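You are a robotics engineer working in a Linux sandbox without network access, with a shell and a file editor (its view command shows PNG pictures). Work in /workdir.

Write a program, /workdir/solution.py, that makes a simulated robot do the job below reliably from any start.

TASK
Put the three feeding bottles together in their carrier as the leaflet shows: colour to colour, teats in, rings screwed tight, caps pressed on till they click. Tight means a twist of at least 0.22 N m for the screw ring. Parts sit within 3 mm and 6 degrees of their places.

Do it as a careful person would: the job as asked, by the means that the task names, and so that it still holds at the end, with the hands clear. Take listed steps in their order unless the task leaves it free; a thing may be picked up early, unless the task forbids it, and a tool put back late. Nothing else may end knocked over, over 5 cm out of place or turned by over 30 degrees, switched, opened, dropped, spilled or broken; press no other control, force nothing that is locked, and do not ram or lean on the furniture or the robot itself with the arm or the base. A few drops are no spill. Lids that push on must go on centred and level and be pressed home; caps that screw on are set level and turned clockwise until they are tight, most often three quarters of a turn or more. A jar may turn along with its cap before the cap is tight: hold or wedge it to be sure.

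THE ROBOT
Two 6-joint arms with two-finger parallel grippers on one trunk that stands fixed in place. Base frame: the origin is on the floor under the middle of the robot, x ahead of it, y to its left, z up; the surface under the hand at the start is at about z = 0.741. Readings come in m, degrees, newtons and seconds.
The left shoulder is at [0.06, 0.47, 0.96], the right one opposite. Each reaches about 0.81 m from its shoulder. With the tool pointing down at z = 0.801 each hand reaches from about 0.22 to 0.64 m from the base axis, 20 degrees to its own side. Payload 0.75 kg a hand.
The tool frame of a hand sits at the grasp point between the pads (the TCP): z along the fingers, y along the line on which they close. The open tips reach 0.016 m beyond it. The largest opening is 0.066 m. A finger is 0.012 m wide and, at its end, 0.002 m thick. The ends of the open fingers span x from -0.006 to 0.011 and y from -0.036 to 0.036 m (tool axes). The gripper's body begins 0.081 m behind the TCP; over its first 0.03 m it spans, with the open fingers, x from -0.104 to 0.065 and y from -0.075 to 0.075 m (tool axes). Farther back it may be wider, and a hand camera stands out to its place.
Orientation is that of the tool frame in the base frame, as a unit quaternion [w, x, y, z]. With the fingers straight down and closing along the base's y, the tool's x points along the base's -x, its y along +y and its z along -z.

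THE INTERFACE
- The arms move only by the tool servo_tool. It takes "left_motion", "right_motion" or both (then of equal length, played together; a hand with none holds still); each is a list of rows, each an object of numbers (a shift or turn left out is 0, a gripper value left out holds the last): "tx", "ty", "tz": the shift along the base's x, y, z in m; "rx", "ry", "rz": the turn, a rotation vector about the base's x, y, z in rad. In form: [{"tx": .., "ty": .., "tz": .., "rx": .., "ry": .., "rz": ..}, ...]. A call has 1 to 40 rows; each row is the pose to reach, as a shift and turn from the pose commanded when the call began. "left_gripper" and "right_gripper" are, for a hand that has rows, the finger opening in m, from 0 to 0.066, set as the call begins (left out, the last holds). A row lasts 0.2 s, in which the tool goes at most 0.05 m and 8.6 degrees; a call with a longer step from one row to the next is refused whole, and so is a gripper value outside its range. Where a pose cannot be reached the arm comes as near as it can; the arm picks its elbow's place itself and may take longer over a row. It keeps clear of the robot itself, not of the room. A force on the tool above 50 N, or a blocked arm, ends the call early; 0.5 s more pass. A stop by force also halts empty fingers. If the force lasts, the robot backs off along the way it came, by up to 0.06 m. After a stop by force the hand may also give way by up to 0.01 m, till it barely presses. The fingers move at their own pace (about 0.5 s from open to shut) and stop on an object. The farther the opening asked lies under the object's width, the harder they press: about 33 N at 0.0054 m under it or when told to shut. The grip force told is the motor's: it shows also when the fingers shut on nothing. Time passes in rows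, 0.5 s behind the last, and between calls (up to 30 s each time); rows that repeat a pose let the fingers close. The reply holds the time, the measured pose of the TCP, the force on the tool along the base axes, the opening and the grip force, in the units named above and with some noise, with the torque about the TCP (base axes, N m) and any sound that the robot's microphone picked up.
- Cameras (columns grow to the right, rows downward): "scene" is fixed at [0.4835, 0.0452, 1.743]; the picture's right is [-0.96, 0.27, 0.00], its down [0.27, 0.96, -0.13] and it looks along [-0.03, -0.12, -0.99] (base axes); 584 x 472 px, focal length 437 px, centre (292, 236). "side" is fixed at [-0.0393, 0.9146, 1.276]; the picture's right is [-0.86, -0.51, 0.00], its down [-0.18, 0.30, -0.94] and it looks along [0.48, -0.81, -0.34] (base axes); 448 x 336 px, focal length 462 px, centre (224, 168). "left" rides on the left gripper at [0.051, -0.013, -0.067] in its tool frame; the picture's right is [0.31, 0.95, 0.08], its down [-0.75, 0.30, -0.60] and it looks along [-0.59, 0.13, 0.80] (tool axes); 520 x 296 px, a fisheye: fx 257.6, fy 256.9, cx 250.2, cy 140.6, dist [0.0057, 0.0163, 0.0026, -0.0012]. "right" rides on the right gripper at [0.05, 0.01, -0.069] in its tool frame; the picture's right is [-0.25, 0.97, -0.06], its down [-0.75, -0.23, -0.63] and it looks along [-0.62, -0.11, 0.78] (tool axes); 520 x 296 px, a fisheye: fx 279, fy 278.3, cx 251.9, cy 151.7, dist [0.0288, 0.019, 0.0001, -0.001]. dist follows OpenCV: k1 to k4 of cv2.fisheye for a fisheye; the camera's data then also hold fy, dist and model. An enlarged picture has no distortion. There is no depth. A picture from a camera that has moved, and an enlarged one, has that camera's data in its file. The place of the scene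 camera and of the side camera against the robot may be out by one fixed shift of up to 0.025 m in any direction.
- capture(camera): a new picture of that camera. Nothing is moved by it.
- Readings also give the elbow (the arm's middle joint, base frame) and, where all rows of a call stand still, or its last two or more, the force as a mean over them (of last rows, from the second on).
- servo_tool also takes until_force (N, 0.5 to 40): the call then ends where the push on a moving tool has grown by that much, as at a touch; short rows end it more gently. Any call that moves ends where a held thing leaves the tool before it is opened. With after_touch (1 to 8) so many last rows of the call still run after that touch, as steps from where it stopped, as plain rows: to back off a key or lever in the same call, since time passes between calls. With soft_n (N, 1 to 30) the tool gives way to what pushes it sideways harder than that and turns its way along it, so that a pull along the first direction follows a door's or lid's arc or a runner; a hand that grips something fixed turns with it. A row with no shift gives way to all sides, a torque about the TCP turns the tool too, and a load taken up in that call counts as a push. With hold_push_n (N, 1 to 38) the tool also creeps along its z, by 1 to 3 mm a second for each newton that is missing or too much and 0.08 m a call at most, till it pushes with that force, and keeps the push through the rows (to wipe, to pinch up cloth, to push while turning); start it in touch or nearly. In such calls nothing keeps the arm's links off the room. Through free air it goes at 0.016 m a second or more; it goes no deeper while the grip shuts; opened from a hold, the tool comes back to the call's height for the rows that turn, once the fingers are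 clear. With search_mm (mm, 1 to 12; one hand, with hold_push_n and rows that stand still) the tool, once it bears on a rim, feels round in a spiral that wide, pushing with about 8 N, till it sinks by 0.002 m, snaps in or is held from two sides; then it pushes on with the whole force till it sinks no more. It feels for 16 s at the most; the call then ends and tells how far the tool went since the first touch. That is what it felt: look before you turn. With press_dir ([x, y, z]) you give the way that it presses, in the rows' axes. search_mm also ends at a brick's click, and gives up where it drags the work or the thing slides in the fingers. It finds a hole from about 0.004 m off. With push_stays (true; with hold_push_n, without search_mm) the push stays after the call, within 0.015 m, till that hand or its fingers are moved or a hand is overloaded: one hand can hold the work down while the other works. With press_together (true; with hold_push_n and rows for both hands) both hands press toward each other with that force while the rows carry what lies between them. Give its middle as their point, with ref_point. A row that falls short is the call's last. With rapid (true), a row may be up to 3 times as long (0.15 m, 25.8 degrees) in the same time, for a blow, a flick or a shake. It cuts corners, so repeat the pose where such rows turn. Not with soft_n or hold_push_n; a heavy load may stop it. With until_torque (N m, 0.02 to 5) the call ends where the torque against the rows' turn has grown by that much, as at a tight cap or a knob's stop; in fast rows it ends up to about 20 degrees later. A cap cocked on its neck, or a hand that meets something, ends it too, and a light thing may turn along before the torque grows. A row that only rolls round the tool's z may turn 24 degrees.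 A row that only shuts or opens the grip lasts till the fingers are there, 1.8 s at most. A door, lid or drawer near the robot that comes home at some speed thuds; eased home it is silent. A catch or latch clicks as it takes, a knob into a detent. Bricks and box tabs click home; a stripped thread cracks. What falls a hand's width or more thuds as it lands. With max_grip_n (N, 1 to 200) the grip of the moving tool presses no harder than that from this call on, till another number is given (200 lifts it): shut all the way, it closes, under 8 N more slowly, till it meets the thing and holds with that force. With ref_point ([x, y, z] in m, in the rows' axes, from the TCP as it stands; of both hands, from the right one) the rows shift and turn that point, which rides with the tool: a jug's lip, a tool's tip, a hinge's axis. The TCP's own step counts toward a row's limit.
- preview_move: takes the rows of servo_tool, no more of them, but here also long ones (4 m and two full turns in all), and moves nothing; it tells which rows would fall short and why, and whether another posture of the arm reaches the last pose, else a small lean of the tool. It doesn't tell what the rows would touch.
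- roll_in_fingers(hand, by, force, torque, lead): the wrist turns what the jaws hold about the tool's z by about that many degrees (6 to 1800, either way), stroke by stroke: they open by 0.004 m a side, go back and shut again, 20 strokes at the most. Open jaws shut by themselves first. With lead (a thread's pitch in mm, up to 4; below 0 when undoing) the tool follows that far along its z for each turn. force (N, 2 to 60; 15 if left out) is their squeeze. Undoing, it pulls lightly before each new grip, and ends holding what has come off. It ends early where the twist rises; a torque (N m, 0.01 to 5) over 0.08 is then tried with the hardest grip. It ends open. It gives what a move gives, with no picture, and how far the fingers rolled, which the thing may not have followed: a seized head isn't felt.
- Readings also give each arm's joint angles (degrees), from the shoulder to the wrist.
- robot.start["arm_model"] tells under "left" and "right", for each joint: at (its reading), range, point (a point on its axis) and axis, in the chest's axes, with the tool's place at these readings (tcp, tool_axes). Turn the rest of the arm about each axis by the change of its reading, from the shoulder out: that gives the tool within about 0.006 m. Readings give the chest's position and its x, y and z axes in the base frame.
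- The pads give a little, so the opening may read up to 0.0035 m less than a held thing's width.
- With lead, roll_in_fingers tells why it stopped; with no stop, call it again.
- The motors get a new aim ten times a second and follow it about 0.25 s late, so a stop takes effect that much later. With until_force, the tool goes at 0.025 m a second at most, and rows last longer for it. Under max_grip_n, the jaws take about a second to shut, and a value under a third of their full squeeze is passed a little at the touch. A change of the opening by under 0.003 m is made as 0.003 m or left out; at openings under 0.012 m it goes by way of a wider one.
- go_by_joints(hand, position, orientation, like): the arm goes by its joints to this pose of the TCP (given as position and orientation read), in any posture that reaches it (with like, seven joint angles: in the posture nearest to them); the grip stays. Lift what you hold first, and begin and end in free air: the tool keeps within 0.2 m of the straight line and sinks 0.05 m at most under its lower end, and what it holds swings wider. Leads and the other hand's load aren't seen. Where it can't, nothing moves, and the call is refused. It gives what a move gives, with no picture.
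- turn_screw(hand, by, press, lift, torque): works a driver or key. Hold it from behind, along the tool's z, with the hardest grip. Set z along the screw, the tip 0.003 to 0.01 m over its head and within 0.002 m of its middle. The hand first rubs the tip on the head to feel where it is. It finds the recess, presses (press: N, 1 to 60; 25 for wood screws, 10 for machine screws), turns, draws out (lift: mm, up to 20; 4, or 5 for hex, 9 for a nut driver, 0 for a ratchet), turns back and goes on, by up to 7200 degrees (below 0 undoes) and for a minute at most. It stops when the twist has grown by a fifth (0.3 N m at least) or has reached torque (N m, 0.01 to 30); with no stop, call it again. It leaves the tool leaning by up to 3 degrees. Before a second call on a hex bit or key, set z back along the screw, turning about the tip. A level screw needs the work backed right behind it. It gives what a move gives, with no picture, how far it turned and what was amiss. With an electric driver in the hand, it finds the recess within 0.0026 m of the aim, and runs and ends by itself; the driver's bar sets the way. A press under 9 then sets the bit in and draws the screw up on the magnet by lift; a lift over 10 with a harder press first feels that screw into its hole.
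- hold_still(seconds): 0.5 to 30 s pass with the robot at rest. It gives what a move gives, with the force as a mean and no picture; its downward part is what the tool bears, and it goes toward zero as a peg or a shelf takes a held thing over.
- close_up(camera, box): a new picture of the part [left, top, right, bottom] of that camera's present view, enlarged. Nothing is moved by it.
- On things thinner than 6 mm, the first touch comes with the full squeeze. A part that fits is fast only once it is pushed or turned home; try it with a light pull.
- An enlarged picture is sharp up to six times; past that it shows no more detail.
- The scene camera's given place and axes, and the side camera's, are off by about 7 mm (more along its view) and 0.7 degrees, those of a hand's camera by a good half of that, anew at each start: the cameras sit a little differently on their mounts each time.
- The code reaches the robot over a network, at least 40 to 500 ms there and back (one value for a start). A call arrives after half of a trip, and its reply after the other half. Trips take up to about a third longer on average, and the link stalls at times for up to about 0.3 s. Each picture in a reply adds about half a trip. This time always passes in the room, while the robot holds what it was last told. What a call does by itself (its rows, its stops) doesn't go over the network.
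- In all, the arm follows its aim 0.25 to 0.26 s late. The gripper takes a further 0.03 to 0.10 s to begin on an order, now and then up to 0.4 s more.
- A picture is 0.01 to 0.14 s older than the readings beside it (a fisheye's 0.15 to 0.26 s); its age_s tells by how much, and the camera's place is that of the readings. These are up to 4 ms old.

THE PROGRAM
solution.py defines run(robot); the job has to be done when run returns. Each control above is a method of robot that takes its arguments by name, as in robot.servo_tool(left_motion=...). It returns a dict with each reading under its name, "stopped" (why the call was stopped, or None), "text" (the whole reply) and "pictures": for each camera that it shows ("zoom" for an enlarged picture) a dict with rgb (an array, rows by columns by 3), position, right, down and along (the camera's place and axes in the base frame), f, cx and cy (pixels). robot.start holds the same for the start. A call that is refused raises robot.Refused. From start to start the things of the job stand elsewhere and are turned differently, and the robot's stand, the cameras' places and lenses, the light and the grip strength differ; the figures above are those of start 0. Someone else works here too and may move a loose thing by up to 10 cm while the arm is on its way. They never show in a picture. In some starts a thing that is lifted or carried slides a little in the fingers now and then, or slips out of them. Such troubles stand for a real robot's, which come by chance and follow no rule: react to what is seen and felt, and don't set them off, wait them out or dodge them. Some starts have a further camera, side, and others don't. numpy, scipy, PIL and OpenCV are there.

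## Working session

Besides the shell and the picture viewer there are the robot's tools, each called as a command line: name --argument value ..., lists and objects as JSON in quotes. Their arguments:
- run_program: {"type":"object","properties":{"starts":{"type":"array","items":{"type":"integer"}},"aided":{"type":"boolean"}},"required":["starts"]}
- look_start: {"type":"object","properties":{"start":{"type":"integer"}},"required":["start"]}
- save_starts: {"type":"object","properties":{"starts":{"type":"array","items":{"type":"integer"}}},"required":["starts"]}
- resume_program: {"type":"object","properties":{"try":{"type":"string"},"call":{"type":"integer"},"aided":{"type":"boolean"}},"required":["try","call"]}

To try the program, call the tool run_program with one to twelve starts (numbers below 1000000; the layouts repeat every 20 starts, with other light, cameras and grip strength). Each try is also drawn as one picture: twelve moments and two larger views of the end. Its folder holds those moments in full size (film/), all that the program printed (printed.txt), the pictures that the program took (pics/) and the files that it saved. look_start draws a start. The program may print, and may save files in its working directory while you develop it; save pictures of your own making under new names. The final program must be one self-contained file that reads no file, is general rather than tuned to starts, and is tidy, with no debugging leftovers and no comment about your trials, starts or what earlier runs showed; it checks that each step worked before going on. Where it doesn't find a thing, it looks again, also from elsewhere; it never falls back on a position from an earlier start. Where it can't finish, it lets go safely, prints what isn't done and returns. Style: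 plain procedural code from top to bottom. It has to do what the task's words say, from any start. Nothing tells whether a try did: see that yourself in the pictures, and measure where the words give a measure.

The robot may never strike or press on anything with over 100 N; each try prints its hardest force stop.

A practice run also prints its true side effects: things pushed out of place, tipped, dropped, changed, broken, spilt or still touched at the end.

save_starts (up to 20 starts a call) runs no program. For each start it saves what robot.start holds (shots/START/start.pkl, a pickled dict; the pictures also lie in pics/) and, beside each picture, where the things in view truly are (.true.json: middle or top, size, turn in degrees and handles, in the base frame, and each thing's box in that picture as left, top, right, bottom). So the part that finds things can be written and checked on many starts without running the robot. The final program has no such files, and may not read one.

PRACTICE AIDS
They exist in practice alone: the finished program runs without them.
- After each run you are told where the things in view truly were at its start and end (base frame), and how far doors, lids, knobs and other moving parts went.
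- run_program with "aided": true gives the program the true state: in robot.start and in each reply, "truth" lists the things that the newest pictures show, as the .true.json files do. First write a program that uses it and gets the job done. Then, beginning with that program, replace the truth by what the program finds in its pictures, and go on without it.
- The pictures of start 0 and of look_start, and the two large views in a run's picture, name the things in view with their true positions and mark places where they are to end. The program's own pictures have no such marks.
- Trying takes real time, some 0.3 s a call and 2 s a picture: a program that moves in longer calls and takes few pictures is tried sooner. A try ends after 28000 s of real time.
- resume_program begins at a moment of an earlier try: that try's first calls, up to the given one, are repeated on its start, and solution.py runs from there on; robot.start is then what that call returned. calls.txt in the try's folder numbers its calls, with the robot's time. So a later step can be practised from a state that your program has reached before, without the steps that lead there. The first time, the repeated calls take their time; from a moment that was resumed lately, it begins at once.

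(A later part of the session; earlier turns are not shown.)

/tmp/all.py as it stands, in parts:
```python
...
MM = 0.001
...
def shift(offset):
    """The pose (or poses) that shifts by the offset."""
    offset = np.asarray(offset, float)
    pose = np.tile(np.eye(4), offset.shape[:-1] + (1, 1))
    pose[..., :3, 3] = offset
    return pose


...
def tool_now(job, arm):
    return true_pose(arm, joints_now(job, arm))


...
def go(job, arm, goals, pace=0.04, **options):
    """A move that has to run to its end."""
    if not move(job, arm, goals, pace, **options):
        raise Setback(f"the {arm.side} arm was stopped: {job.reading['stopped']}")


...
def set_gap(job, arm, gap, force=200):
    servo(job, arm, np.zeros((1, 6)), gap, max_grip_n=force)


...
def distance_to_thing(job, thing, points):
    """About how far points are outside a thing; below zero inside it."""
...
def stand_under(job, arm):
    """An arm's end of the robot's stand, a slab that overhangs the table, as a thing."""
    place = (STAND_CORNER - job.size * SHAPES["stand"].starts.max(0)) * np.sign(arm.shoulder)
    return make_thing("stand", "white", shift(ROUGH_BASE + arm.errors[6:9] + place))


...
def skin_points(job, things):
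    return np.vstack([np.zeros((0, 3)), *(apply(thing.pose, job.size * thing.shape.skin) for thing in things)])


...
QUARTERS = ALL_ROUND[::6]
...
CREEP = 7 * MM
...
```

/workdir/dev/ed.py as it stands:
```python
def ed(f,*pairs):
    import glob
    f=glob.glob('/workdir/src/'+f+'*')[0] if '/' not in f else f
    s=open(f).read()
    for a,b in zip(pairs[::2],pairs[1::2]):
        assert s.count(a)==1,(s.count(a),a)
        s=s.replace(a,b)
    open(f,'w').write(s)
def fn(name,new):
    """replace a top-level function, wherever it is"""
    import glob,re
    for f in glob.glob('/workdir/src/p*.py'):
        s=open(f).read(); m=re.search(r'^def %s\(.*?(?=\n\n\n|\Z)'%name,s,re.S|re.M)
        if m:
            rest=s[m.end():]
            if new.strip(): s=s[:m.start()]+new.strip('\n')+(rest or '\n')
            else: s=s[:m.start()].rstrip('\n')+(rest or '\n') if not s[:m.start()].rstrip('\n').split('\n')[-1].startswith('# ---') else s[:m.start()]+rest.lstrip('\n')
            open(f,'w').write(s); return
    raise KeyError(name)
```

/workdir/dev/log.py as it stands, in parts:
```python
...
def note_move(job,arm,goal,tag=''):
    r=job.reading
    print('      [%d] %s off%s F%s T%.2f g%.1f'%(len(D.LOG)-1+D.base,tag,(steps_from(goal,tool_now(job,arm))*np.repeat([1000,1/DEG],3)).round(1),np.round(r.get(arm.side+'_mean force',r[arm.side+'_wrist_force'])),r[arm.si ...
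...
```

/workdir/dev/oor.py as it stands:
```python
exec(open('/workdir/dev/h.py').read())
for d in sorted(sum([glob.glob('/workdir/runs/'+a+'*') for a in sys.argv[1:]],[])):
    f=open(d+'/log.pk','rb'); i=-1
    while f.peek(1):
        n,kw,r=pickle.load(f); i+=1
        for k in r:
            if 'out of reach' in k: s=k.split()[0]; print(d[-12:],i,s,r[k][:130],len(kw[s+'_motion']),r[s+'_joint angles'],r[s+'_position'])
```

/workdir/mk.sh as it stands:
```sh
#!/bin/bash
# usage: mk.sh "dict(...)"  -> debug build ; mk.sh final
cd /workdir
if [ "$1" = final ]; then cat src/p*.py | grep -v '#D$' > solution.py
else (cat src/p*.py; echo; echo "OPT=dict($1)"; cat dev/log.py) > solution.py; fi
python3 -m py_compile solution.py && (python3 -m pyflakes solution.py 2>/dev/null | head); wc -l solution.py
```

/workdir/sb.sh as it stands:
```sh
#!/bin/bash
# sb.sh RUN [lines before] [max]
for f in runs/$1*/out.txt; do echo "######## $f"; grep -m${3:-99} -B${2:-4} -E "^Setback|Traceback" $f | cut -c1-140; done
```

run_program --starts '[436,1016,316]' --aided true

```text
start 436: the program ran to its end; ended at 596 s after 234 calls; force stops 0; side effects: none; picture: runs/059_start436/film.png
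truly, at the start (base frame, m): bottle carrier middle [0.415, -0.419, 0.757], turned 130.0 degrees; feeding bottle middle [0.528, -0.135, 0.792], turned 86.0 degrees; bottle teat middle [0.461, -0.243, 0.764], turned 116.0 degrees; feeding bottle middle [0.573, -0.207, 0.792], turned -61.0 degrees; bottle teat middle [0.526, -0.287, 0.764], turned -35.0 degrees; feeding bottle middle [0.663, -0.257, 0.792], turned -16.0 degrees; bottle teat middle [0.586, -0.314, 0.764], turned -81.0 degrees; screw ring middle [0.285, -0.58, 0.753], turned -119.0 degrees; screw ring middle [0.226, -0.555, 0.753], turned 153.0 degrees; teat cap middle [0.218, -0.682, 0.762], turned -75.0 degrees; screw ring middle [0.315, -0.658, 0.753], turned -168.0 degrees; teat cap middle [0.29, -0.719, 0.762], turned 105.0 degrees; ring drying tray middle [0.253, -0.631, 0.744], turned -135.0 degrees; leaflet middle [0.605, -0.608, 0.871], turned -131.0 degrees
truly, at the end (base frame, m): bottle carrier middle [0.415, -0.419, 0.757], turned 130.0 degrees; feeding bottle middle [0.528, -0.135, 0.792], turned 86.0 degrees; bottle teat middle [0.461, -0.243, 0.764], turned 116.0 degrees; feeding bottle middle [0.573, -0.207, 0.792], turned -61.0 degrees; bottle teat middle [0.526, -0.287, 0.764], turned -35.0 degrees; feeding bottle middle [0.663, -0.257, 0.792], turned -16.0 degrees; bottle teat middle [0.586, -0.314, 0.764], turned -81.0 degrees; screw ring middle [0.285, -0.581, 0.753], turned -119.0 degrees; screw ring middle [0.226, -0.556, 0.753], turned 153.0 degrees; teat cap middle [0.238, -0.92, 0.758], turned -78.0 degrees; screw ring middle [0.315, -0.659, 0.753], turned -168.0 degrees; teat cap middle [0.291, -0.721, 0.762], turned 106.0 degrees; ring drying tray middle [0.253,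 -0.632, 0.744], turned -135.0 degrees
Setback: the right arm was stopped: stopped in row 4 (right hand): the held thing left the tool; the commanded pose is now the mea
Setback: the right arm was stopped: stopped in row 5 (right hand): the held thing left the tool; the commanded pose is now the mea
Setback: the right arm was stopped: stopped in row 5 (right hand): the held thing left the tool; the commanded pose is now the mea
cpu 133 s, 238 MB

start 1016: the program ran to its end; ended at 241 s after 107 calls; force stops 0; side effects: none; picture: runs/059_start1016/film.png
truly, at the start (base frame, m): bottle carrier middle [0.415, -0.419, 0.757], turned 130.0 degrees; feeding bottle middle [0.528, -0.135, 0.792], turned 86.0 degrees; bottle teat middle [0.461, -0.243, 0.764], turned 116.0 degrees; feeding bottle middle [0.573, -0.207, 0.792], turned -61.0 degrees; bottle teat middle [0.526, -0.287, 0.764], turned -35.0 degrees; feeding bottle middle [0.663, -0.257, 0.792], turned -16.0 degrees; bottle teat middle [0.586, -0.314, 0.764], turned -81.0 degrees; screw ring middle [0.284, -0.58, 0.753], turned -117.0 degrees; teat cap middle [0.145, -0.616, 0.759], turned -22.0 degrees; screw ring middle [0.226, -0.556, 0.753], turned 153.0 degrees; teat cap middle [0.217, -0.681, 0.762], turned -75.0 degrees; screw ring middle [0.316, -0.658, 0.753], turned -168.0 degrees; teat cap middle [0.29, -0.719, 0.762], turned 106.0 degrees; ring drying tray middle [0.253, -0.632, 0.744], turned -135.0 degrees; leaflet middle [0.605, -0.608, 0.871], turned -131.0 degrees
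truly, at the end (base frame, m): bottle carrier middle [0.415, -0.419, 0.757], turned 130.0 degrees; feeding bottle middle [0.528, -0.135, 0.792], turned 86.0 degrees; bottle teat middle [0.461, -0.243, 0.764], turned 116.0 degrees; feeding bottle middle [0.573, -0.207, 0.792], turned -61.0 degrees; bottle teat middle [0.526, -0.287, 0.764], turned -35.0 degrees; feeding bottle middle [0.663, -0.257, 0.792], turned -16.0 degrees; bottle teat middle [0.586, -0.314, 0.764], turned -81.0 degrees; screw ring middle [0.284, -0.6, 0.753], turned -116.0 degrees; teat cap middle [0.316, -0.903, 0.758], turned 135.0 degrees; screw ring middle [0.225, -0.578, 0.753], turned 155.0 degrees; teat cap middle [0.22, -0.704, 0.762], turned -74.0 degrees; screw ring middle [0.318, -0.678, 0.753], turned -166.0 degrees; teat cap middle [0.294, -0.739, 0.762], turned 108.0 degrees; ring drying tray middle [0.253, -0.653, 0.744], turned -134.0 degrees
cpu 41 s, 217 MB

start 316: the program ran to its end; ended at 218 s after 103 calls; force stops 0; side effects: none; picture: runs/059_start316/film.png
truly, at the start (base frame, m): bottle carrier middle [0.415, -0.419, 0.757], turned 130.0 degrees; feeding bottle middle [0.528, -0.135, 0.792], turned 86.0 degrees; bottle teat middle [0.461, -0.243, 0.764], turned 116.0 degrees; feeding bottle middle [0.573, -0.207, 0.792], turned -61.0 degrees; bottle teat middle [0.526, -0.287, 0.764], turned -35.0 degrees; feeding bottle middle [0.663, -0.257, 0.792], turned -16.0 degrees; bottle teat middle [0.586, -0.314, 0.764], turned -81.0 degrees; screw ring middle [0.283, -0.581, 0.753], turned -118.0 degrees; teat cap middle [0.146, -0.62, 0.762], turned -21.0 degrees; screw ring middle [0.225, -0.555, 0.753], turned 153.0 degrees;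 teat cap middle [0.218, -0.683, 0.762], turned -75.0 degrees; screw ring middle [0.315, -0.658, 0.753], turned -167.0 degrees; teat cap middle [0.295, -0.723, 0.762], turned 108.0 degrees; ring drying tray middle [0.252, -0.632, 0.744], turned -135.0 degrees; leaflet middle [0.605, -0.608, 0.871], turned -131.0 degrees
truly, at the end (base frame, m): bottle carrier middle [0.415, -0.419, 0.757], turned 130.0 degrees; feeding bottle middle [0.528, -0.135, 0.792], turned 86.0 degrees; bottle teat middle [0.461, -0.243, 0.764], turned 116.0 degrees; feeding bottle middle [0.573, -0.207, 0.792], turned -61.0 degrees; bottle teat middle [0.526, -0.287, 0.764], turned -35.0 degrees; feeding bottle middle [0.663, -0.257, 0.792], turned -16.0 degrees; bottle teat middle [0.586, -0.314, 0.764], turned -81.0 degrees; screw ring middle [0.282, -0.581, 0.753], turned -118.0 degrees; teat cap middle [0.241, -0.92, 0.758], turned -77.0 degrees; screw ring middle [0.225, -0.555, 0.753], turned 153.0 degrees; teat cap middle [0.218, -0.683, 0.762], turned -75.0 degrees; screw ring middle [0.315, -0.658, 0.753], turned -167.0 degrees; teat cap middle [0.295, -0.723, 0.762], turned 108.0 degrees; ring drying tray middle [0.252, -0.632, 0.744], turned -135.0 degrees
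cpu 43 s, 212 MB
```

```bash
cd /workdir && for f in runs/059*/out.txt; do echo "## $f"; grep -B4 -A30 "==== carrier" $f | cut -c1-200; done; python3 dev/oor.py 059
```

```text
## runs/059_start1016/out.txt
   tray 0.91#0 0.73#1 next 0.00   cap  next 0.29 missing [('cap', 'pink')]
   tray 0.93#1 0.91#0 next 0.00   cap  next 0.27 missing [('cap', 'pink')]
   cap 0.75#0 next 0.00 missing []
tray E [-0.4  1.4] [-2.2 -3.1]
==== carrier call 73 t 145
[4/4 0][7/7 1][8/8 0][6/6 0][7/7 0]
size 1.0381 [0. 0. 0. 0. 0. 0. 0. 0. 0.] [-0.2  0.1 -0.3 -0.8 -0.9  0.7 -2.8  0.2  2.2]
map residual 0.7
==== pink bottle call 84 t 177
   grasp right cost 7.89 tilt 29 strain 0.00 crowd 0.73 site 16 hold 29 [ -71.   19.  140.   13.   51. -171.]
    #87 fit cap sup 0.55 share 0.47 d[ 0.5 -1.3  0.   0.   0.   0. ] E[ 1.  -0.9  2.6] tilt 1/0
    #87 fit cap sup 0.55 share 0.47 d[ 0.5 -1.4  0.   0.   0.   0. ] E[ 1.  -0.9  2.6] tilt 1/0
    #89 fit cap sup 0.63 share 0.80 d[-0.6  0.5  0.   0.   0.   0. ] E[ 0.3 -0.3  2.6] tilt 1/0
      [91]  off[ 0.2 -0.3 -0.6  0.1  0.2  0. ] F[ 0. -2.  4.] T0.07 g65.9
      gap 50.0 force 10
      [94]  off[0. 0. 0. 0. 0. 0.] F[ -1.  19. -17.] T-0.24 g49.2
    #96 fit held cap sup 0.40 share 0.76 d[-0.9 -0.2 -3.3  0.1  1.9 -0. ] E[ 0.3 -1.3  0.2] tilt 30/1
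    #96 fit held cap sup 0.45 share 0.76 d[-0.3 -0.3 -4.1 -0.1  3.5 -0. ] E[ 0.5 -0.6 -0.7] tilt 30/2
    #96 fit held cap sup 0.82 share 0.78 d[-3.2  0.2 -1.2 -2.4 34.3 -2.1] E[-0.1 -1.4 -0.2] tilt 30/32
   set down at [ 360. -880.   28.] lean 100
      travel lack 0.099
 (-0.3 0.7 8.3|2) (-0.4 0.9 3.5|2) (-0.0 0.5 2.6|7) (0.1 0.2 2.5|10)
## runs/059_start316/out.txt
   tray 0.87#0 0.66#1 next 0.43   cap  next 0.27 missing [('cap', 'pink')]
   tray 0.89#1 0.88#0 next 0.00   cap  next 0.31 missing [('cap', 'pink')]
   cap 0.86#0 next 0.00 missing []
tray E [0.2 0.6] [-2.8 -3.9]
==== carrier call 71 t 138
[4/5 0][6/6 0][9/10 0][9/9 0][7/7 0]
size 1.0369 [0. 0. 0. 0. 0. 0. 0. 0. 0.] [-0.3  0.2 -0.3 -0.8 -0.8  0.5 -0.  -0.5  1.7]
map residual 0.6
==== pink bottle call 82 t 169
   grasp right cost 6.84 tilt 29 strain 0.00 crowd 0.71 site 18 hold 29 [ -70.   18.  140.   13.   51. -171.]
    #85 fit cap sup 0.90 share 0.80 d[ 0.9 -0.8  0.   0.   0.  -0. ] E[ 1.4 -0.9 -0.2] tilt 0/0
    #87 fit cap sup 0.88 share 0.80 d[-0.5  0.1  0.   0.   0.  -0. ] E[ 0.9 -0.8 -0.2] tilt 0/0
      [89]  off[-0.2 -1.1  1.1  0.7 -0.   0. ] F[ 1. -2.  3.] T0.03 g66.0
      gap 47.3 force 7
      [92]  off[ 0.  0.  0. -0. -0.  0.] F[-1.  4.  2.] T-0.05 g42.2
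    #94 fit held cap sup 0.89 share 0.79 d[ 0.1  0.3 -0.2  0.1  0.9 -0. ] E[ 0.  -0.4  0.1] tilt 1/2
   set down at [ 240. -920.    0.] lean 0
 (1.3 -0.8 10.0|2) (1.1 -1.4 6.2|2) (1.0 -2.1 2.0|1) (1.1 -1.9 0.3|4)
## runs/059_start436/out.txt
   tray 0.93#0 next 0.38   cap  next 0.23 missing [('cap', 'pink')]
   tray 0.91#0 0.77#1 next 0.00   cap  next 0.22 missing [('cap', 'pink')]
   cap 0.65#0 next 0.20 missing []
tray E [ 2.6 -2.9] [-11.8  -2.3]
==== carrier call 71 t 165
[4/4 0][7/7 1][7/7 1][5/5 0][7/7 1]
size 1.0384 [0. 0. 0. 0. 0. 0. 0. 0. 0.] [ 0.3  0.2 -0.4 -0.8 -0.8  0.4 -2.2  1.   2.6]
map residual 0.8
==== pink bottle call 82 t 200
   grasp right cost 8.33 tilt 29 strain 0.00 crowd 0.76 site 16 hold 29 [ -70.   19.  139.   13.   51. -171.]
    #85 fit cap sup 0.61 share 0.51 d[ 0.8 -0.5  0.   0.   0.   0. ] E[ 1.5 -0.8  1.6] tilt 1/0
    #87 fit cap sup 0.66 share 0.80 d[-0.4 -0.1  0.   0.   0.   0. ] E[ 1.1 -0.9  1.6] tilt 1/0
      [89]  off[-0.8 -0.2 -0.8  0.4 -0.2 -0.2] F[-1. -2.  2.] T0.08 g66.0
      gap 50.0 force 9
      [92]  off[ 0.  0.  0. -0.  0. -0.] F[  0.  21. -20.] T-0.31 g49.3
      [93] stopped: stopped in row 4 (right hand): the held thing left the tool; the commanded pose is now the measured one; heard: None
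Setback: the right arm was stopped: stopped in row 4 (right hand): the held thing left the tool; the commanded pose is now the measured one
     at call 93
   tray 0.91#0 0.83#1 next 0.00    #102 fit carrier sup 0.91 share 1.00 d[-0.   0.1  0.   0.   0.   0. ] E[-0.   0.4 -0.4] tilt 0/0 yaw 0
 b 0.87 b 0.81 b 0.87 t 0.96 t 0.91 t 0.90 r 0.93 r 0.68 r 0.92 c 0.92 c 0.88   cap  next 0.46 missing [('cap', 'pink')]
   tray 0.92#0 0.89#1 next 0.00   cap  next 0.46 missing [('cap', 'pink')]
   tray 0.93#0 next 0.37   cap  next 0.47 missing [('cap', 'pink')]
   tray 0.92#0 0.77#1 next 0.00   cap  next 0.47 missing [('cap', 'pink')]
   cap 0.81#0 next 0.00 missing []
==== pink bottle call 125 t 311
      attitudes [(0.78, 2, -49), (0.77, 1, -75), (0.67, 78, -87), (0.66, 78, -88), (0.64, 66, -17), (0.63, 64, -15)]
   grasp right cost 10.96 tilt 31 strain 0.00 crowd 1.17 site 16 hold 29 [ -72.   21.  139.   14.   51. -168.]
    #133 fit cap sup 0.84 share 0.66 d[-0.   2.8  0.5 -2.9 -2.1  0.6] E[-0.1  2.6 -3.5] tilt 1/2
    #135 fit cap sup 0.79 share 0.80 d[ 1.6 -0.3  0.1 -1.2  0.4 -0.2] E[ 1.5  2.3 -3.4] tilt 1/3
      [137]  off[ 0.3 -0.   0.5  0.  -0.   0.3] F[ 0. -3.  3.] T0.09 g65.8
      gap 49.5 force 9
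      [140]  off[ 0.  0.  0. -0.  0.  0.] F[  1.  22. -29.] T-0.27 g49.0
      [141] stopped: stopped in row 5 (right hand): the held thing left the tool; the commanded pose is now the measured one; heard: None
Setback: the right arm was stopped: stopped in row 5 (right hand): the held thing left the tool; the commanded pose is now the measured one
     at call 141
```

```bash
cd /workdir && cat > /tmp/e6.py <<'E'
exec(open('/workdir/dev/ed.py').read())
fn('draw_out','''
def draw_out(job, arm):
    """Draws the held part sideways while the stand overhangs it; with a firm grip, as it may be jammed there."""
    def room(offset):
        return distance_to_thing(job, stand_under(job, arm), skin_points(job, [arm.held]) + 0.03 * Z + offset).min()

    tool, away = tool_now(job, arm), max(0.02 * QUARTERS[:, :3, 0], key=room)
    for share in np.linspace(0.6, 1.6, 8):
        if room(0) < 2 * MM:
            set_gap(job, arm, 0)
            go(job, arm, [shift(share * away) @ tool], CREEP / 2)
            note_move(job, arm, tool)  #D
''')
E
python3 /tmp/e6.py; ./mk.sh "setbacks=1,only='pink cap',resume='/workdir/runs/059_start436/job082.pkl'"
```

```text
2116 solution.py
```

resume_program --try "059_start436" --call 82 --aided true

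```text
start 436: the program ran to its end; ended at 255 s after 23 calls; force stops 0; side effects: none; picture: runs/060_start436/film.png
truly, at the start (base frame, m): bottle carrier middle [0.415, -0.419, 0.757], turned 130.0 degrees; feeding bottle middle [0.528, -0.135, 0.792], turned 86.0 degrees; bottle teat middle [0.461, -0.243, 0.764], turned 116.0 degrees; feeding bottle middle [0.573, -0.207, 0.792], turned -61.0 degrees; bottle teat middle [0.526, -0.287, 0.764], turned -35.0 degrees; feeding bottle middle [0.663, -0.257, 0.792], turned -16.0 degrees; bottle teat middle [0.586, -0.314, 0.764], turned -81.0 degrees; screw ring middle [0.285, -0.58, 0.753], turned -119.0 degrees; screw ring middle [0.226, -0.555, 0.753], turned 153.0 degrees; teat cap middle [0.218, -0.682, 0.762], turned -75.0 degrees; screw ring middle [0.315, -0.658, 0.753], turned -168.0 degrees; teat cap middle [0.29, -0.719, 0.762], turned 105.0 degrees; ring drying tray middle [0.253, -0.631, 0.744], turned -135.0 degrees; leaflet middle [0.605, -0.608, 0.871], turned -131.0 degrees
truly, at the end (base frame, m): bottle carrier middle [0.415, -0.419, 0.757], turned 130.0 degrees; feeding bottle middle [0.528, -0.135, 0.792], turned 86.0 degrees; bottle teat middle [0.461, -0.243, 0.764], turned 116.0 degrees; feeding bottle middle [0.573, -0.207, 0.792], turned -61.0 degrees; bottle teat middle [0.526, -0.287, 0.764], turned -35.0 degrees; feeding bottle middle [0.663, -0.257, 0.792], turned -16.0 degrees; bottle teat middle [0.586, -0.314, 0.764], turned -81.0 degrees; screw ring middle [0.285, -0.58, 0.753], turned -119.0 degrees; screw ring middle [0.226, -0.555, 0.753], turned 153.0 degrees; teat cap middle [0.218, -0.682, 0.762], turned -75.0 degrees; screw ring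 middle [0.315, -0.658, 0.753], turned -168.0 degrees; teat cap middle [0.291, -0.72, 0.762], turned 106.0 degrees; ring drying tray middle [0.253, -0.631, 0.744], turned -135.0 degrees
Setback: the right arm was stopped: stopped in row 7 (right hand): the held thing left the tool; the commanded pose is now the mea
Not done: pink bottle, blue bottle, green bottle, pink teat, blue teat, green teat, pink ring, blue ring, green ring, pink cap, bl
cpu 2 s, 134 MB
```

```bash
cd /workdir && cat runs/060*/out.txt | cut -c1-200;  ./mk.sh "setbacks=1,only='pink cap',resume='/workdir/runs/059_start1016/job084.pkl'"
```

```text
==== pink bottle call 82 t 201
   grasp right cost 8.33 tilt 29 strain 0.00 crowd 0.76 site 16 hold 29 [ -70.   19.  139.   13.   51. -171.]
    #85 fit cap sup 0.61 share 0.51 d[ 0.7 -0.4  0.   0.   0.   0. ] E[ 1.5 -0.7  1.6] tilt 1/0
    #87 fit cap sup 0.67 share 0.80 d[-0.7 -0.3  0.   0.   0.   0. ] E[ 0.8 -1.   1.6] tilt 1/0
      [89]  off[-1.2  0.6 -0.6  0.   0.2 -0. ] F[ 0. -2.  2.] T0.05 g66.0
      gap 50.0 force 9
      [92]  off[-0.2 -0.8 -0.4  1.8  0.4  0.1] F[-0. 16.  0.] T-0.40 g49.5
      [94]  off[-0.3 -0.9 -0.5  2.4  0.5  0.1] F[ 2. 28.  4.] T-0.38 g49.5
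      [96] stopped: stopped in row 7 (right hand): the held thing left the tool; the commanded pose is now the measured one; heard: None
Setback: the right arm was stopped: stopped in row 7 (right hand): the held thing left the tool; the commanded pose is now the measured one
     at call 96
   set down at [ 240. -920.    0.] lean 0
      travel lack 0.032
 (0.0 -0.2 10.5|2) (0.1 0.1 6.4|2) (0.4 0.2 0.6|3)
Not done: pink bottle, blue bottle, green bottle, pink teat, blue teat, green teat, pink ring, blue ring, green ring, pink cap, blue cap, green cap
2116 solution.py
```

resume_program --try "059_start1016" --call 84 --aided true

```text
start 1016: the program ran to its end; ended at 225 s after 25 calls; force stops 0; side effects: none; picture: runs/061_start1016/film.png
truly, at the start (base frame, m): bottle carrier middle [0.415, -0.419, 0.757], turned 130.0 degrees; feeding bottle middle [0.528, -0.135, 0.792], turned 86.0 degrees; bottle teat middle [0.461, -0.243, 0.764], turned 116.0 degrees; feeding bottle middle [0.573, -0.207, 0.792], turned -61.0 degrees; bottle teat middle [0.526, -0.287, 0.764], turned -35.0 degrees; feeding bottle middle [0.663, -0.257, 0.792], turned -16.0 degrees; bottle teat middle [0.586, -0.314, 0.764], turned -81.0 degrees; screw ring middle [0.284, -0.58, 0.753], turned -117.0 degrees; teat cap middle [0.145, -0.616, 0.759], turned -22.0 degrees; screw ring middle [0.226, -0.556, 0.753], turned 153.0 degrees; teat cap middle [0.217, -0.681, 0.762], turned -75.0 degrees; screw ring middle [0.316, -0.658, 0.753], turned -168.0 degrees; teat cap middle [0.29, -0.719, 0.762], turned 106.0 degrees; ring drying tray middle [0.253, -0.632, 0.744], turned -135.0 degrees; leaflet middle [0.605, -0.608, 0.871], turned -131.0 degrees
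truly, at the end (base frame, m): bottle carrier middle [0.415, -0.419, 0.757], turned 130.0 degrees; feeding bottle middle [0.528, -0.135, 0.792], turned 86.0 degrees; bottle teat middle [0.461, -0.243, 0.764], turned 116.0 degrees; feeding bottle middle [0.573, -0.207, 0.792], turned -61.0 degrees; bottle teat middle [0.526, -0.287, 0.764], turned -35.0 degrees; feeding bottle middle [0.663, -0.257, 0.792], turned -16.0 degrees; bottle teat middle [0.586, -0.314, 0.764], turned -81.0 degrees; screw ring middle [0.285, -0.601, 0.753], turned -116.0 degrees; teat cap middle [0.324, -0.92, 0.758], turned -95.0 degrees; screw ring middle [0.226, -0.578, 0.753], turned 154.0 degrees; teat cap middle [0.22, -0.704, 0.762], turned -74.0 degrees; screw ring middle [0.319, -0.679, 0.753], turned -167.0 degrees; teat cap middle [0.294, -0.74, 0.762], turned 107.0 degrees; ring drying tray middle [0.254, -0.653, 0.744], turned -134.0 degrees; leaflet middle [0.605, -0.608, 0.871], turned -131.0 degrees
cpu 2 s, 130 MB
```

```bash
cd /workdir && cat runs/061*/out.txt | cut -c1-200; ./sb.sh 053_start431 12
```

```text
==== pink bottle call 84 t 178
   grasp right cost 7.89 tilt 29 strain 0.00 crowd 0.73 site 16 hold 29 [ -71.   19.  140.   13.   51. -171.]
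    #87 fit cap sup 0.58 share 0.49 d[ 0.4 -1.3  0.   0.   0.   0. ] E[ 0.8 -0.8  2.6] tilt 1/0
    #87 fit cap sup 0.58 share 0.49 d[ 0.4 -1.3  0.   0.   0.   0. ] E[ 0.8 -0.9  2.6] tilt 1/0
    #89 fit cap sup 0.64 share 0.80 d[-0.4  0.5  0.   0.   0.   0. ] E[ 0.4 -0.3  2.6] tilt 1/0
      [91]  off[ 0.6 -0.9 -0.6  0.2 -0.2 -0.2] F[ 0. -1.  2.] T0.08 g65.9
      gap 49.8 force 9
      [94]  off[ 0.5 -0.6  0.1  1.7  0.   0.7] F[-1. 16. -5.] T-0.15 g48.8
      [96]  off[ 0.1 -5.9 -0.8  2.4  1.3 -0.7] F[-1.  8. 25.] T-0.02 g47.7
      [98]  off[  1.7 -31.    1.6  -3.1  -0.7   0. ] F[-1.  2. -3.] T-0.03 g44.1
    #100 fit held cap sup 0.89 share 0.71 d[ 0.4  0.2  0.3 -0.1  0.8 -0. ] E[-1.   0.1 -0.6] tilt 3/4
   set down at [ 320. -920.    0.] lean 0
 (1.0 -0.3 10.1|2) (0.4 0.4 4.5|3) (0.1 -0.2 1.5|1) (0.1 -0.3 1.4|5) (0.3 -0.3 1.2|7)
######## runs/053_start431/out.txt
 (-2.2 2.8 18.1|-0) (-2.0 2.3 14.0|1) (-1.8 1.8 7.6|0) (-1.9 1.7 3.9|3) (-1.6 1.1 4.2|9) (-0.5 0.0 4.2|12)
    #117 fit held bottle sup 0.84 share 0.67 d[-0.1  0.   0.   0.1  1.   0. ] E[ 0.8 -0.6  2.2] tilt 2/2 yaw 1
      down [-2.9 -1.4  3.2] lean 1.5
    #122 fit carrier+ sup 0.70 share 0.38 d[-5.2 -2.5  0.   0.   0.   0. ] E[ 1.  -1.5 -0.8] tilt 0/0 yaw -0
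    #122 fit bottle sup 0.78 share 0.68 d[-0.5  1.   1.9 -0.   0.3  0. ] E[ 0.6 -0.4  1.6] tilt 0/0 yaw -0
      miss [1.1 0.2 1.9] lean 0.3
==== blue bottle call 122 t 277
   grasp left cost 0.04 tilt 8 strain 0.00 crowd 0.00 site 56 hold 8 [-22.  19. 118.   3.  36. -17.]
    #124 fit bottle sup 0.82 share 0.69 d[-0.1 -0.1  0.   0.   0.   0.8] E[-0.2  0.3 -0.1] tilt 0/0 yaw -1
    #126 fit bottle sup 0.78 share 0.71 d[-0.3 -0.1  0.   0.   0.   0.4] E[-0.5  0.2 -0.1] tilt 0/0 yaw -0
      [128] stopped: stopped in row 5 (left hand): the force on the tool changed by as much as was asked; the commanded pose now lies on the
      [128]  off[10.5 -6.2 37.  -2.  -4.   0. ] F[ 1. -0.  4.] T-0.08 g66.1
Setback: the left hand stopped short of the blue bottle
```

```bash
cd /workdir && cat > /tmp/e6.py <<'E'
exec(open('/workdir/dev/ed.py').read())
fn('draw_out','''
def draw_out(job, arm):
    """Draws the held part out slantwise while the stand overhangs it; with a firm grip, as it may be jammed there."""
    tool, outward = tool_now(job, arm), np.sign(arm.shoulder) * [1, 1, 0]
    for way in np.arange(8, 27, 2) * MM:
        if distance_to_thing(job, stand_under(job, arm), skin_points(job, [arm.held]) + 0.03 * Z).min() < 2 * MM:
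            set_gap(job, arm, 0)
            go(job, arm, [shift(way * outward) @ tool], CREEP / 2)
            note_move(job, arm, tool)  #D
''')
E
python3 /tmp/e6.py; ./mk.sh "setbacks=1,only='pink cap',resume='/workdir/runs/059_start436/job082.pkl'"
```

```text
2113 solution.py
```

resume_program --try "059_start436" --call 82 --aided true

```text
start 436: the program ran to its end; ended at 257 s after 27 calls; force stops 0; side effects: none; picture: runs/062_start436/film.png
truly, at the start (base frame, m): bottle carrier middle [0.415, -0.419, 0.757], turned 130.0 degrees; feeding bottle middle [0.528, -0.135, 0.792], turned 86.0 degrees; bottle teat middle [0.461, -0.243, 0.764], turned 116.0 degrees; feeding bottle middle [0.573, -0.207, 0.792], turned -61.0 degrees; bottle teat middle [0.526, -0.287, 0.764], turned -35.0 degrees; feeding bottle middle [0.663, -0.257, 0.792], turned -16.0 degrees; bottle teat middle [0.586, -0.314, 0.764], turned -81.0 degrees; screw ring middle [0.285, -0.58, 0.753], turned -119.0 degrees; screw ring middle [0.226, -0.555, 0.753], turned 153.0 degrees; teat cap middle [0.218, -0.682, 0.762], turned -75.0 degrees; screw ring middle [0.315, -0.658, 0.753], turned -168.0 degrees; teat cap middle [0.29, -0.719, 0.762], turned 105.0 degrees; ring drying tray middle [0.253, -0.631, 0.744], turned -135.0 degrees; leaflet middle [0.605, -0.608, 0.871], turned -131.0 degrees
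truly, at the end (base frame, m): bottle carrier middle [0.415, -0.419, 0.757], turned 130.0 degrees; feeding bottle middle [0.528, -0.135, 0.792], turned 86.0 degrees; bottle teat middle [0.461, -0.243, 0.764], turned 116.0 degrees; feeding bottle middle [0.573, -0.207, 0.792], turned -61.0 degrees; bottle teat middle [0.526, -0.287, 0.764], turned -35.0 degrees; feeding bottle middle [0.663, -0.257, 0.792], turned -16.0 degrees; bottle teat middle [0.586, -0.314, 0.764], turned -81.0 degrees; screw ring middle [0.285, -0.58, 0.753], turned -118.0 degrees; teat cap middle [0.241, -0.924, 0.758], turned -76.0 degrees; screw ring middle [0.226, -0.555, 0.753], turned 153.0 degrees; teat cap middle [0.224, -0.688, 0.762], turned -75.0 degrees; screw ring middle [0.315, -0.658, 0.753], turned -168.0 degrees; teat cap middle [0.291, -0.719, 0.762], turned 106.0 degrees; ring drying tray middle [0.253, -0.631, 0.744], turned -135.0 degrees
cpu 2 s, 135 MB
```

```bash
cd /workdir && cat runs/062*/out.txt | cut -c1-200; sed -n '/==== carrier/,/==== green bottle/p' runs/053_start431/out.txt | cut -c1-210
```

```text
==== pink bottle call 82 t 201
   grasp right cost 8.33 tilt 29 strain 0.00 crowd 0.76 site 16 hold 29 [ -70.   19.  139.   13.   51. -171.]
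    #85 fit cap sup 0.60 share 0.51 d[ 0.8 -0.7  0.   0.   0.   0. ] E[ 1.6 -1.   1.6] tilt 1/0
    #85 fit cap sup 0.60 share 0.51 d[ 0.9 -0.8  0.   0.   0.   0. ] E[ 1.6 -1.1  1.6] tilt 1/0
    #87 fit cap sup 0.68 share 0.80 d[-0.5  0.3  0.   0.   0.   0. ] E[ 1.1 -0.7  1.6] tilt 1/0
      [89]  off[-0.7 -0.  -0.5  0.3  0.1 -0.1] F[ 0. -1.  2.] T0.01 g66.0
      gap 50.0 force 9
      [92]  off[-0.3 -0.7 -0.1  1.5  0.5  0. ] F[-10.  12.  -3.] T-0.31 g49.5
      [94]  off[-0.1 -1.2 -1.2  2.4  1.8 -1.2] F[-21.  11.  19.] T0.01 g49.3
      [96]  off[ 0.6 -2.9 -1.1  2.   2.1 -1.4] F[-30.  18.   4.] T-0.25 g49.0
      [98]  off[ 37.7 -34.1   5.3  -5.3  -3.6  -0. ] F[-1.  1. -4.] T0.05 g46.2
    #100 fit held cap sup 0.86 share 0.74 d[1.6 0.5 0.2 0.1 0.6 0. ] E[-0.5 -1.3  1.6] tilt 4/7
   set down at [ 240. -920.    0.] lean 0
 (1.1 -0.0 11.2|2) (0.4 0.1 5.7|2) (0.3 -0.3 2.9|7) (0.4 -0.5 2.8|9) (1.3 -1.5 2.3|9)
==== carrier call 47 t 122
   slide [-219.5  -24.8    0. ] [0. 0. 0.] work 0.17 clear [35. 33. 35. 31. 32. 35. 35. 35. 35. 35. 35. 35.]
   grasp left cost 0.85 tilt 0 strain 0.14 crowd 0.00 site 21 hold 0 [-42.  55.  58.   0.  68.  36.]
    #49 fit carrier sup 0.82 share 0.93 d[ 0.1 -0.8  0.   0.   0.   0. ] E[-0.1 -0.4 -0.7] tilt 0/0 yaw -0
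    #51 fit carrier sup 0.76 share 0.78 d[ 0.1  0.1  0.   0.   0.  -0.1] E[ 0.  -0.3 -0.7] tilt 0/0 yaw -0
      [53]  off[-0.6  0.3  0.6 -0.  -0.1  0.5] F[ 2. -2.  2.] T-0.02 g43.9
      gap 15.8 force 33
      [55] E[ 0.2 -1.7 -0.7] tilt 1/0 yaw -0 off[14.   7.8  0.9 -0.1 -0.5  2. ] F[10. -6. -1.] T0.13 g15.8
      [56] E[-0.4 -2.8 -0.7] tilt 1/0 yaw -2 off[ 1.2 -1.8  1.9 -0.1 -0.1  0.7] F[10. -7. -2.] T0.15 g15.8
      [57] E[-1.1 -3.5 -0.7] tilt 1/0 yaw -1 off[ 6.1 -2.1  2.6 -0.5 -0.2  1.2] F[10. -4.  3.] T0.16 g15.8
      travel lack 0.030
   tray 0.95#0 0.89#1 next 0.00    #66 fit carrier sup 0.88 share 1.00 d[2.7 1.6 0.  0.  0.  2.5] E[-0.2 -0.1 -0.7] tilt 0/0 yaw 0
 b 0.73 b 0.76 b 0.78 t 0.96 t 0.85 t 0.80 r 0.92 r 0.96 r 0.95 c 0.88 c 0.89 c 0.88 missing []
[5/5 4][2/2 2][2/2 3][4/3 3][1/1 1][9/9 1][5/5 1][1/1 1][1/1 1][5/5 1]
size 0.9732 [ 0.1  0.4  0.2 -0.  -1.1  1.8  0.4 -1.1 11.7] [ 0.7  0.3 -0.3 -2.5 -0.6  2.4 -1.9  0.9  9. ]
map residual 2.0
==== pink bottle call 88 t 221
   grasp left cost 0.52 tilt 8 strain 0.00 crowd 0.00 site 56 hold 8 [-13.  38.  83.  -0.  52.  -1.]
    #91 fit bottle sup 0.63 share 0.70 d[-1.   0.3  0.   0.   0.   0.7] E[-1.1  0.4 -0.1] tilt 0/0 yaw -0
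    #93 fit bottle sup 0.61 share 0.70 d[-0.1 -0.2  0.   0.   0.   0.9] E[-1.2  0.3 -0.1] tilt 0/0 yaw 1
      [95]  off[ 0.9 -1.   1.6  0.1 -0.3 -0.3] F[-4.  1.  1.] T0.01 g65.9
      gap 49.5 force 33
    #98 fit held bottle sup 0.78 share 0.73 d[ 0.6 -0.1 -1.7  0.3  0.3 -0.1] E[-0.4  1.  -2.4] tilt 1/1 yaw 1
   place cost 0.90 [-63.  55.  49.  -2.  69.  12.]
   place cost 0.90 [-63.  55.  49.  -2.  69.  12.]
    #100 fit held bottle sup 0.83 share 0.73 d[ 0.3  0.  -2.1 -0.2 -0.7 -0. ] E[ 1.3 -0.4  2.9] tilt 1/1 yaw 1
    #100 fit carrier sup 0.86 share 0.39 d[-1.2 -2.   0.   0.   0.   0.4] E[ 2.3 -1.1 -0.8] tilt 0/0 yaw 1
 (-0.3 -2.3 10.9|3) (-1.2 -0.7 3.5|2) (-1.0 0.4 -0.7|2)
    #105 fit held bottle sup 0.81 share 0.74 d[ 0.1  0.  -0.1 -0.   0.   0. ] E[ 0.4 -0.5  1.9] tilt 1/0 yaw -0
 (-1.0 0.4 18.2|2) (-0.8 0.0 15.3|1) (-0.4 -1.1 10.2|1) (-0.1 -1.4 8.0|8) (-1.0 -0.5 6.6|12)
      wriggled 6.6 -> -1.9
 (-2.2 2.8 18.1|-0) (-2.0 2.3 14.0|1) (-1.8 1.8 7.6|0) (-1.9 1.7 3.9|3) (-1.6 1.1 4.2|9) (-0.5 0.0 4.2|12)
    #117 fit held bottle sup 0.84 share 0.67 d[-0.1  0.   0.   0.1  1.   0. ] E[ 0.8 -0.6  2.2] tilt 2/2 yaw 1
      down [-2.9 -1.4  3.2] lean 1.5
    #122 fit carrier+ sup 0.70 share 0.38 d[-5.2 -2.5  0.   0.   0.   0. ] E[ 1.  -1.5 -0.8] tilt 0/0 yaw -0
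    #122 fit bottle sup 0.78 share 0.68 d[-0.5  1.   1.9 -0.   0.3  0. ] E[ 0.6 -0.4  1.6] tilt 0/0 yaw -0
      miss [1.1 0.2 1.9] lean 0.3
==== blue bottle call 122 t 277
   grasp left cost 0.04 tilt 8 strain 0.00 crowd 0.00 site 56 hold 8 [-22.  19. 118.   3.  36. -17.]
    #124 fit bottle sup 0.82 share 0.69 d[-0.1 -0.1  0.   0.   0.   0.8] E[-0.2  0.3 -0.1] tilt 0/0 yaw -1
    #126 fit bottle sup 0.78 share 0.71 d[-0.3 -0.1  0.   0.   0.   0.4] E[-0.5  0.2 -0.1] tilt 0/0 yaw -0
      [128] stopped: stopped in row 5 (left hand): the force on the tool changed by as much as was asked; the commanded pose now lies on the row's line, as far along as th; heard: None
      [128]  off[10.5 -6.2 37.  -2.  -4.   0. ] F[ 1. -0.  4.] T-0.08 g66.1
Setback: the left hand stopped short of the blue bottle
     at call 128
   tray 0.95#0 0.93#1 next 0.00    #138 fit carrier+ sup 0.83 share 0.97 d[ 1.6  0.9  0.   0.   0.  -0.1] E[-0.3 -0.2 -0.8] tilt 0/0 yaw -0
 b 0.04 b 0.66 t 0.94 t 0.84 t 0.87 r 0.94 r 0.95 r 0.95 c 0.87 c 0.90 c 0.90   bottle 0.77#0 next 0.00 missing []
==== blue bottle call 138 t 296
   grasp left cost 0.44 tilt 0 strain 0.00 crowd 0.00 site 56 hold 0 [-27.  29. 100.   0.  52.  69.]
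    #140 fit bottle sup 0.78 share 0.70 d[ 0.5  0.4  0.   0.   0.  -0.7] E[ 0.1  0.9 -0.1] tilt 0/0 yaw -0
    #142 fit bottle sup 0.81 share 0.69 d[-0.1 -0.2  0.   0.   0.   0.5] E[ 0.   0.7 -0.1] tilt 0/0 yaw 0
      [144]  off[-1.3  1.2 -0.3 -0.  -0.1 -0.1] F[ 2. -2.  2.] T-0.02 g66.1
      gap 49.5 force 33
    #147 fit held bottle sup 0.80 share 0.74 d[ 0.3  0.  -0.7 -0.2 -0.3 -0. ] E[ 0.1  0.2 -0.8] tilt 0/1 yaw 0
   place cost 0.10 [-62.  46.  67.   0.  68.  12.]
   place cost 0.10 [-62.  46.  67.   0.  68.  12.]
    #149 fit held bottle sup 0.75 share 0.73 d[ 0.1 -0.  -0.  -0.  -0.1 -0. ] E[0.2 0.4 0.8] tilt 0/0 yaw 0
    #149 fit carrier+ sup 0.71 share 0.34 d[-1.5  0.9  0.   0.   0.   0.3] E[-0.8 -1.9 -0.8] tilt 0/0 yaw 0
 (-0.3 -0.6 8.5|2) (-0.3 -0.4 4.7|3) (-0.1 -1.1 0.3|3)
    #154 fit held bottle sup 0.76 share 0.70 d[-0.6 -0.1 -4.9  0.3 -0.2  0. ] E[ 0.8 -0.3  3.1] tilt 1/1 yaw 0
    #154 fit carrier+ sup 0.49 share 0.23 d[-1.2 -0.7  0.   0.   0.   0.4] E[ 0.2 -2.9 -0.8] tilt 0/0 yaw 0
    #154 fit carrier+ sup 0.46 share 0.23 d[ 0.2 -0.7  0.   0.   0.   0.2] E[-0.2 -1.6 -0.8] tilt 0/0 yaw 0
 (-1.0 0.3 14.4|3) (-1.2 0.6 9.2|2) (-0.6 0.6 7.3|8) (-0.3 0.7 7.0|12)
      wriggled 7.0 -> -7.0
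 (-0.4 1.7 13.0|0) (-0.1 1.6 12.5|2) (-0.3 1.5 7.8|2) (0.0 1.9 3.8|5) (0.1 1.8 3.8|11)
    #164 fit held bottle sup 0.79 share 0.64 d[ 0.1  0.1 -0.2  0.   0.2  0. ] E[-0.4 -0.7  1.7] tilt 1/1 yaw -0
      down [ 1.5 -0.8  2.6] lean 0.7
    #169 fit carrier+ sup 0.57 share 0.50 d[ 0.7 -1.1  0.   0.   0.  -0.8] E[ 1.1 -1.9 -0.8] tilt 0/0 yaw -0
    #169 fit carrier+ sup 0.56 share 0.50 d[ 0.7 -1.2  0.   0.   0.  -0.8] E[ 1.1 -1.9 -0.8] tilt 0/0 yaw -0
    #169 fit bottle sup 0.76 share 0.66 d[ 0.   0.9  2.1 -0.3  0.2 -0.3] E[ 0.1 -1.1  1.8] tilt 0/0 yaw -1
      miss [ 0.8 -0.2  2.1] lean 0.4
==== green bottle call 169 t 342
```

```bash
cd /workdir && ls && wc -l src/* && cat mk.sh && cat sb.sh && ls runs | tail -30
```

```text
__pycache__
dev
final_v1.py
mk.sh
pics
runs
sb.sh
shots
snaps
solution.py
src
src_bak1
src_bak2
src_bak3
src_bak4
src_bak5
src_bak6
start0
v
  284 src/p1_base.py
  214 src/p2_shapes.py
  155 src/p3_fit.py
  219 src/p4_survey.py
   90 src/p5_calib.py
  336 src/p6_plan.py
  169 src/p7_find.py
  438 src/p8_hands.py
   97 src/p9_job.py
 2002 total
#!/bin/bash
# usage: mk.sh "dict(...)"  -> debug build ; mk.sh final
cd /workdir
if [ "$1" = final ]; then cat src/p*.py | grep -v '#D$' > solution.py
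else (cat src/p*.py; echo; echo "OPT=dict($1)"; cat dev/log.py) > solution.py; fi
python3 -m py_compile solution.py && (python3 -m pyflakes solution.py 2>/dev/null | head); wc -l solution.py
#!/bin/bash
# sb.sh RUN [lines before] [max]
for f in runs/$1*/out.txt; do echo "######## $f"; grep -m${3:-99} -B${2:-4} -E "^Setback|Traceback" $f | cut -c1-140; done
050_start410
050_start415
050_start419
051_start402
051_start408
051_start415
052_start415
053_start421
053_start422
053_start429
053_start430
053_start431
053_start432
053_start433
053_start434
053_start435
053_start436
053_start437
053_start438
054_start436
055_start436
056_start436
057_start436
058_start436
059_start1016
059_start316
059_start436
060_start436
061_start1016
062_start436
```

```bash
cd /workdir && ./sb.sh 053_start438 12 2>&1 | cut -c1-200 | head -90
```

```text
######## runs/053_start438/out.txt
   place cost 8.64 [-62.  44.  71.   4.  40.  -4.]
   set down at [400. 520.   0.] lean 0
 (-0.7 0.3 8.0|3) (0.5 0.7 3.1|3) (2.3 1.6 2.9|10) (3.3 2.0 2.7|18)
   grasp left cost 0.17 tilt 23 strain 0.00 crowd 0.00 site 59 hold 23 [ -2.  10. 134.  44.  23. -82.]
    #220 fit bottle sup 0.78 share 0.49 d[ 0.1 -0.3  0.   0.   0.  -0.2] E[ 0.3  1.1 -0.4] tilt 0/0 yaw -0
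    #222 fit bottle sup 0.75 share 0.51 d[0.2 0.5 0.  0.  0.  0.1] E[ 0.4  1.6 -0.4] tilt 0/0 yaw -0
      [224]  off[-0.9  0.3 -1.4 -0.2  0.1 -0.1] F[-4. -0.  3.] T0.12 g65.9
      gap 52.1 force 33
    #227 fit held bottle sup 0.70 share 0.66 d[-0.6  0.2  1.2  0.2 -0.3 -0. ] E[-0.2  0.3  0.7] tilt 0/1 yaw -0
   place cost 8.61 [-62.  44.  71.   4.  41.  -3.]
   set down at [400. 520.   0.] lean 0
 (-1.1 -0.5 7.7|2) (0.1 0.4 3.0|5) (1.3 1.0 2.7|10) (3.2 1.8 2.6|16)
Setback: the green bottle can't be gripped the right way
```

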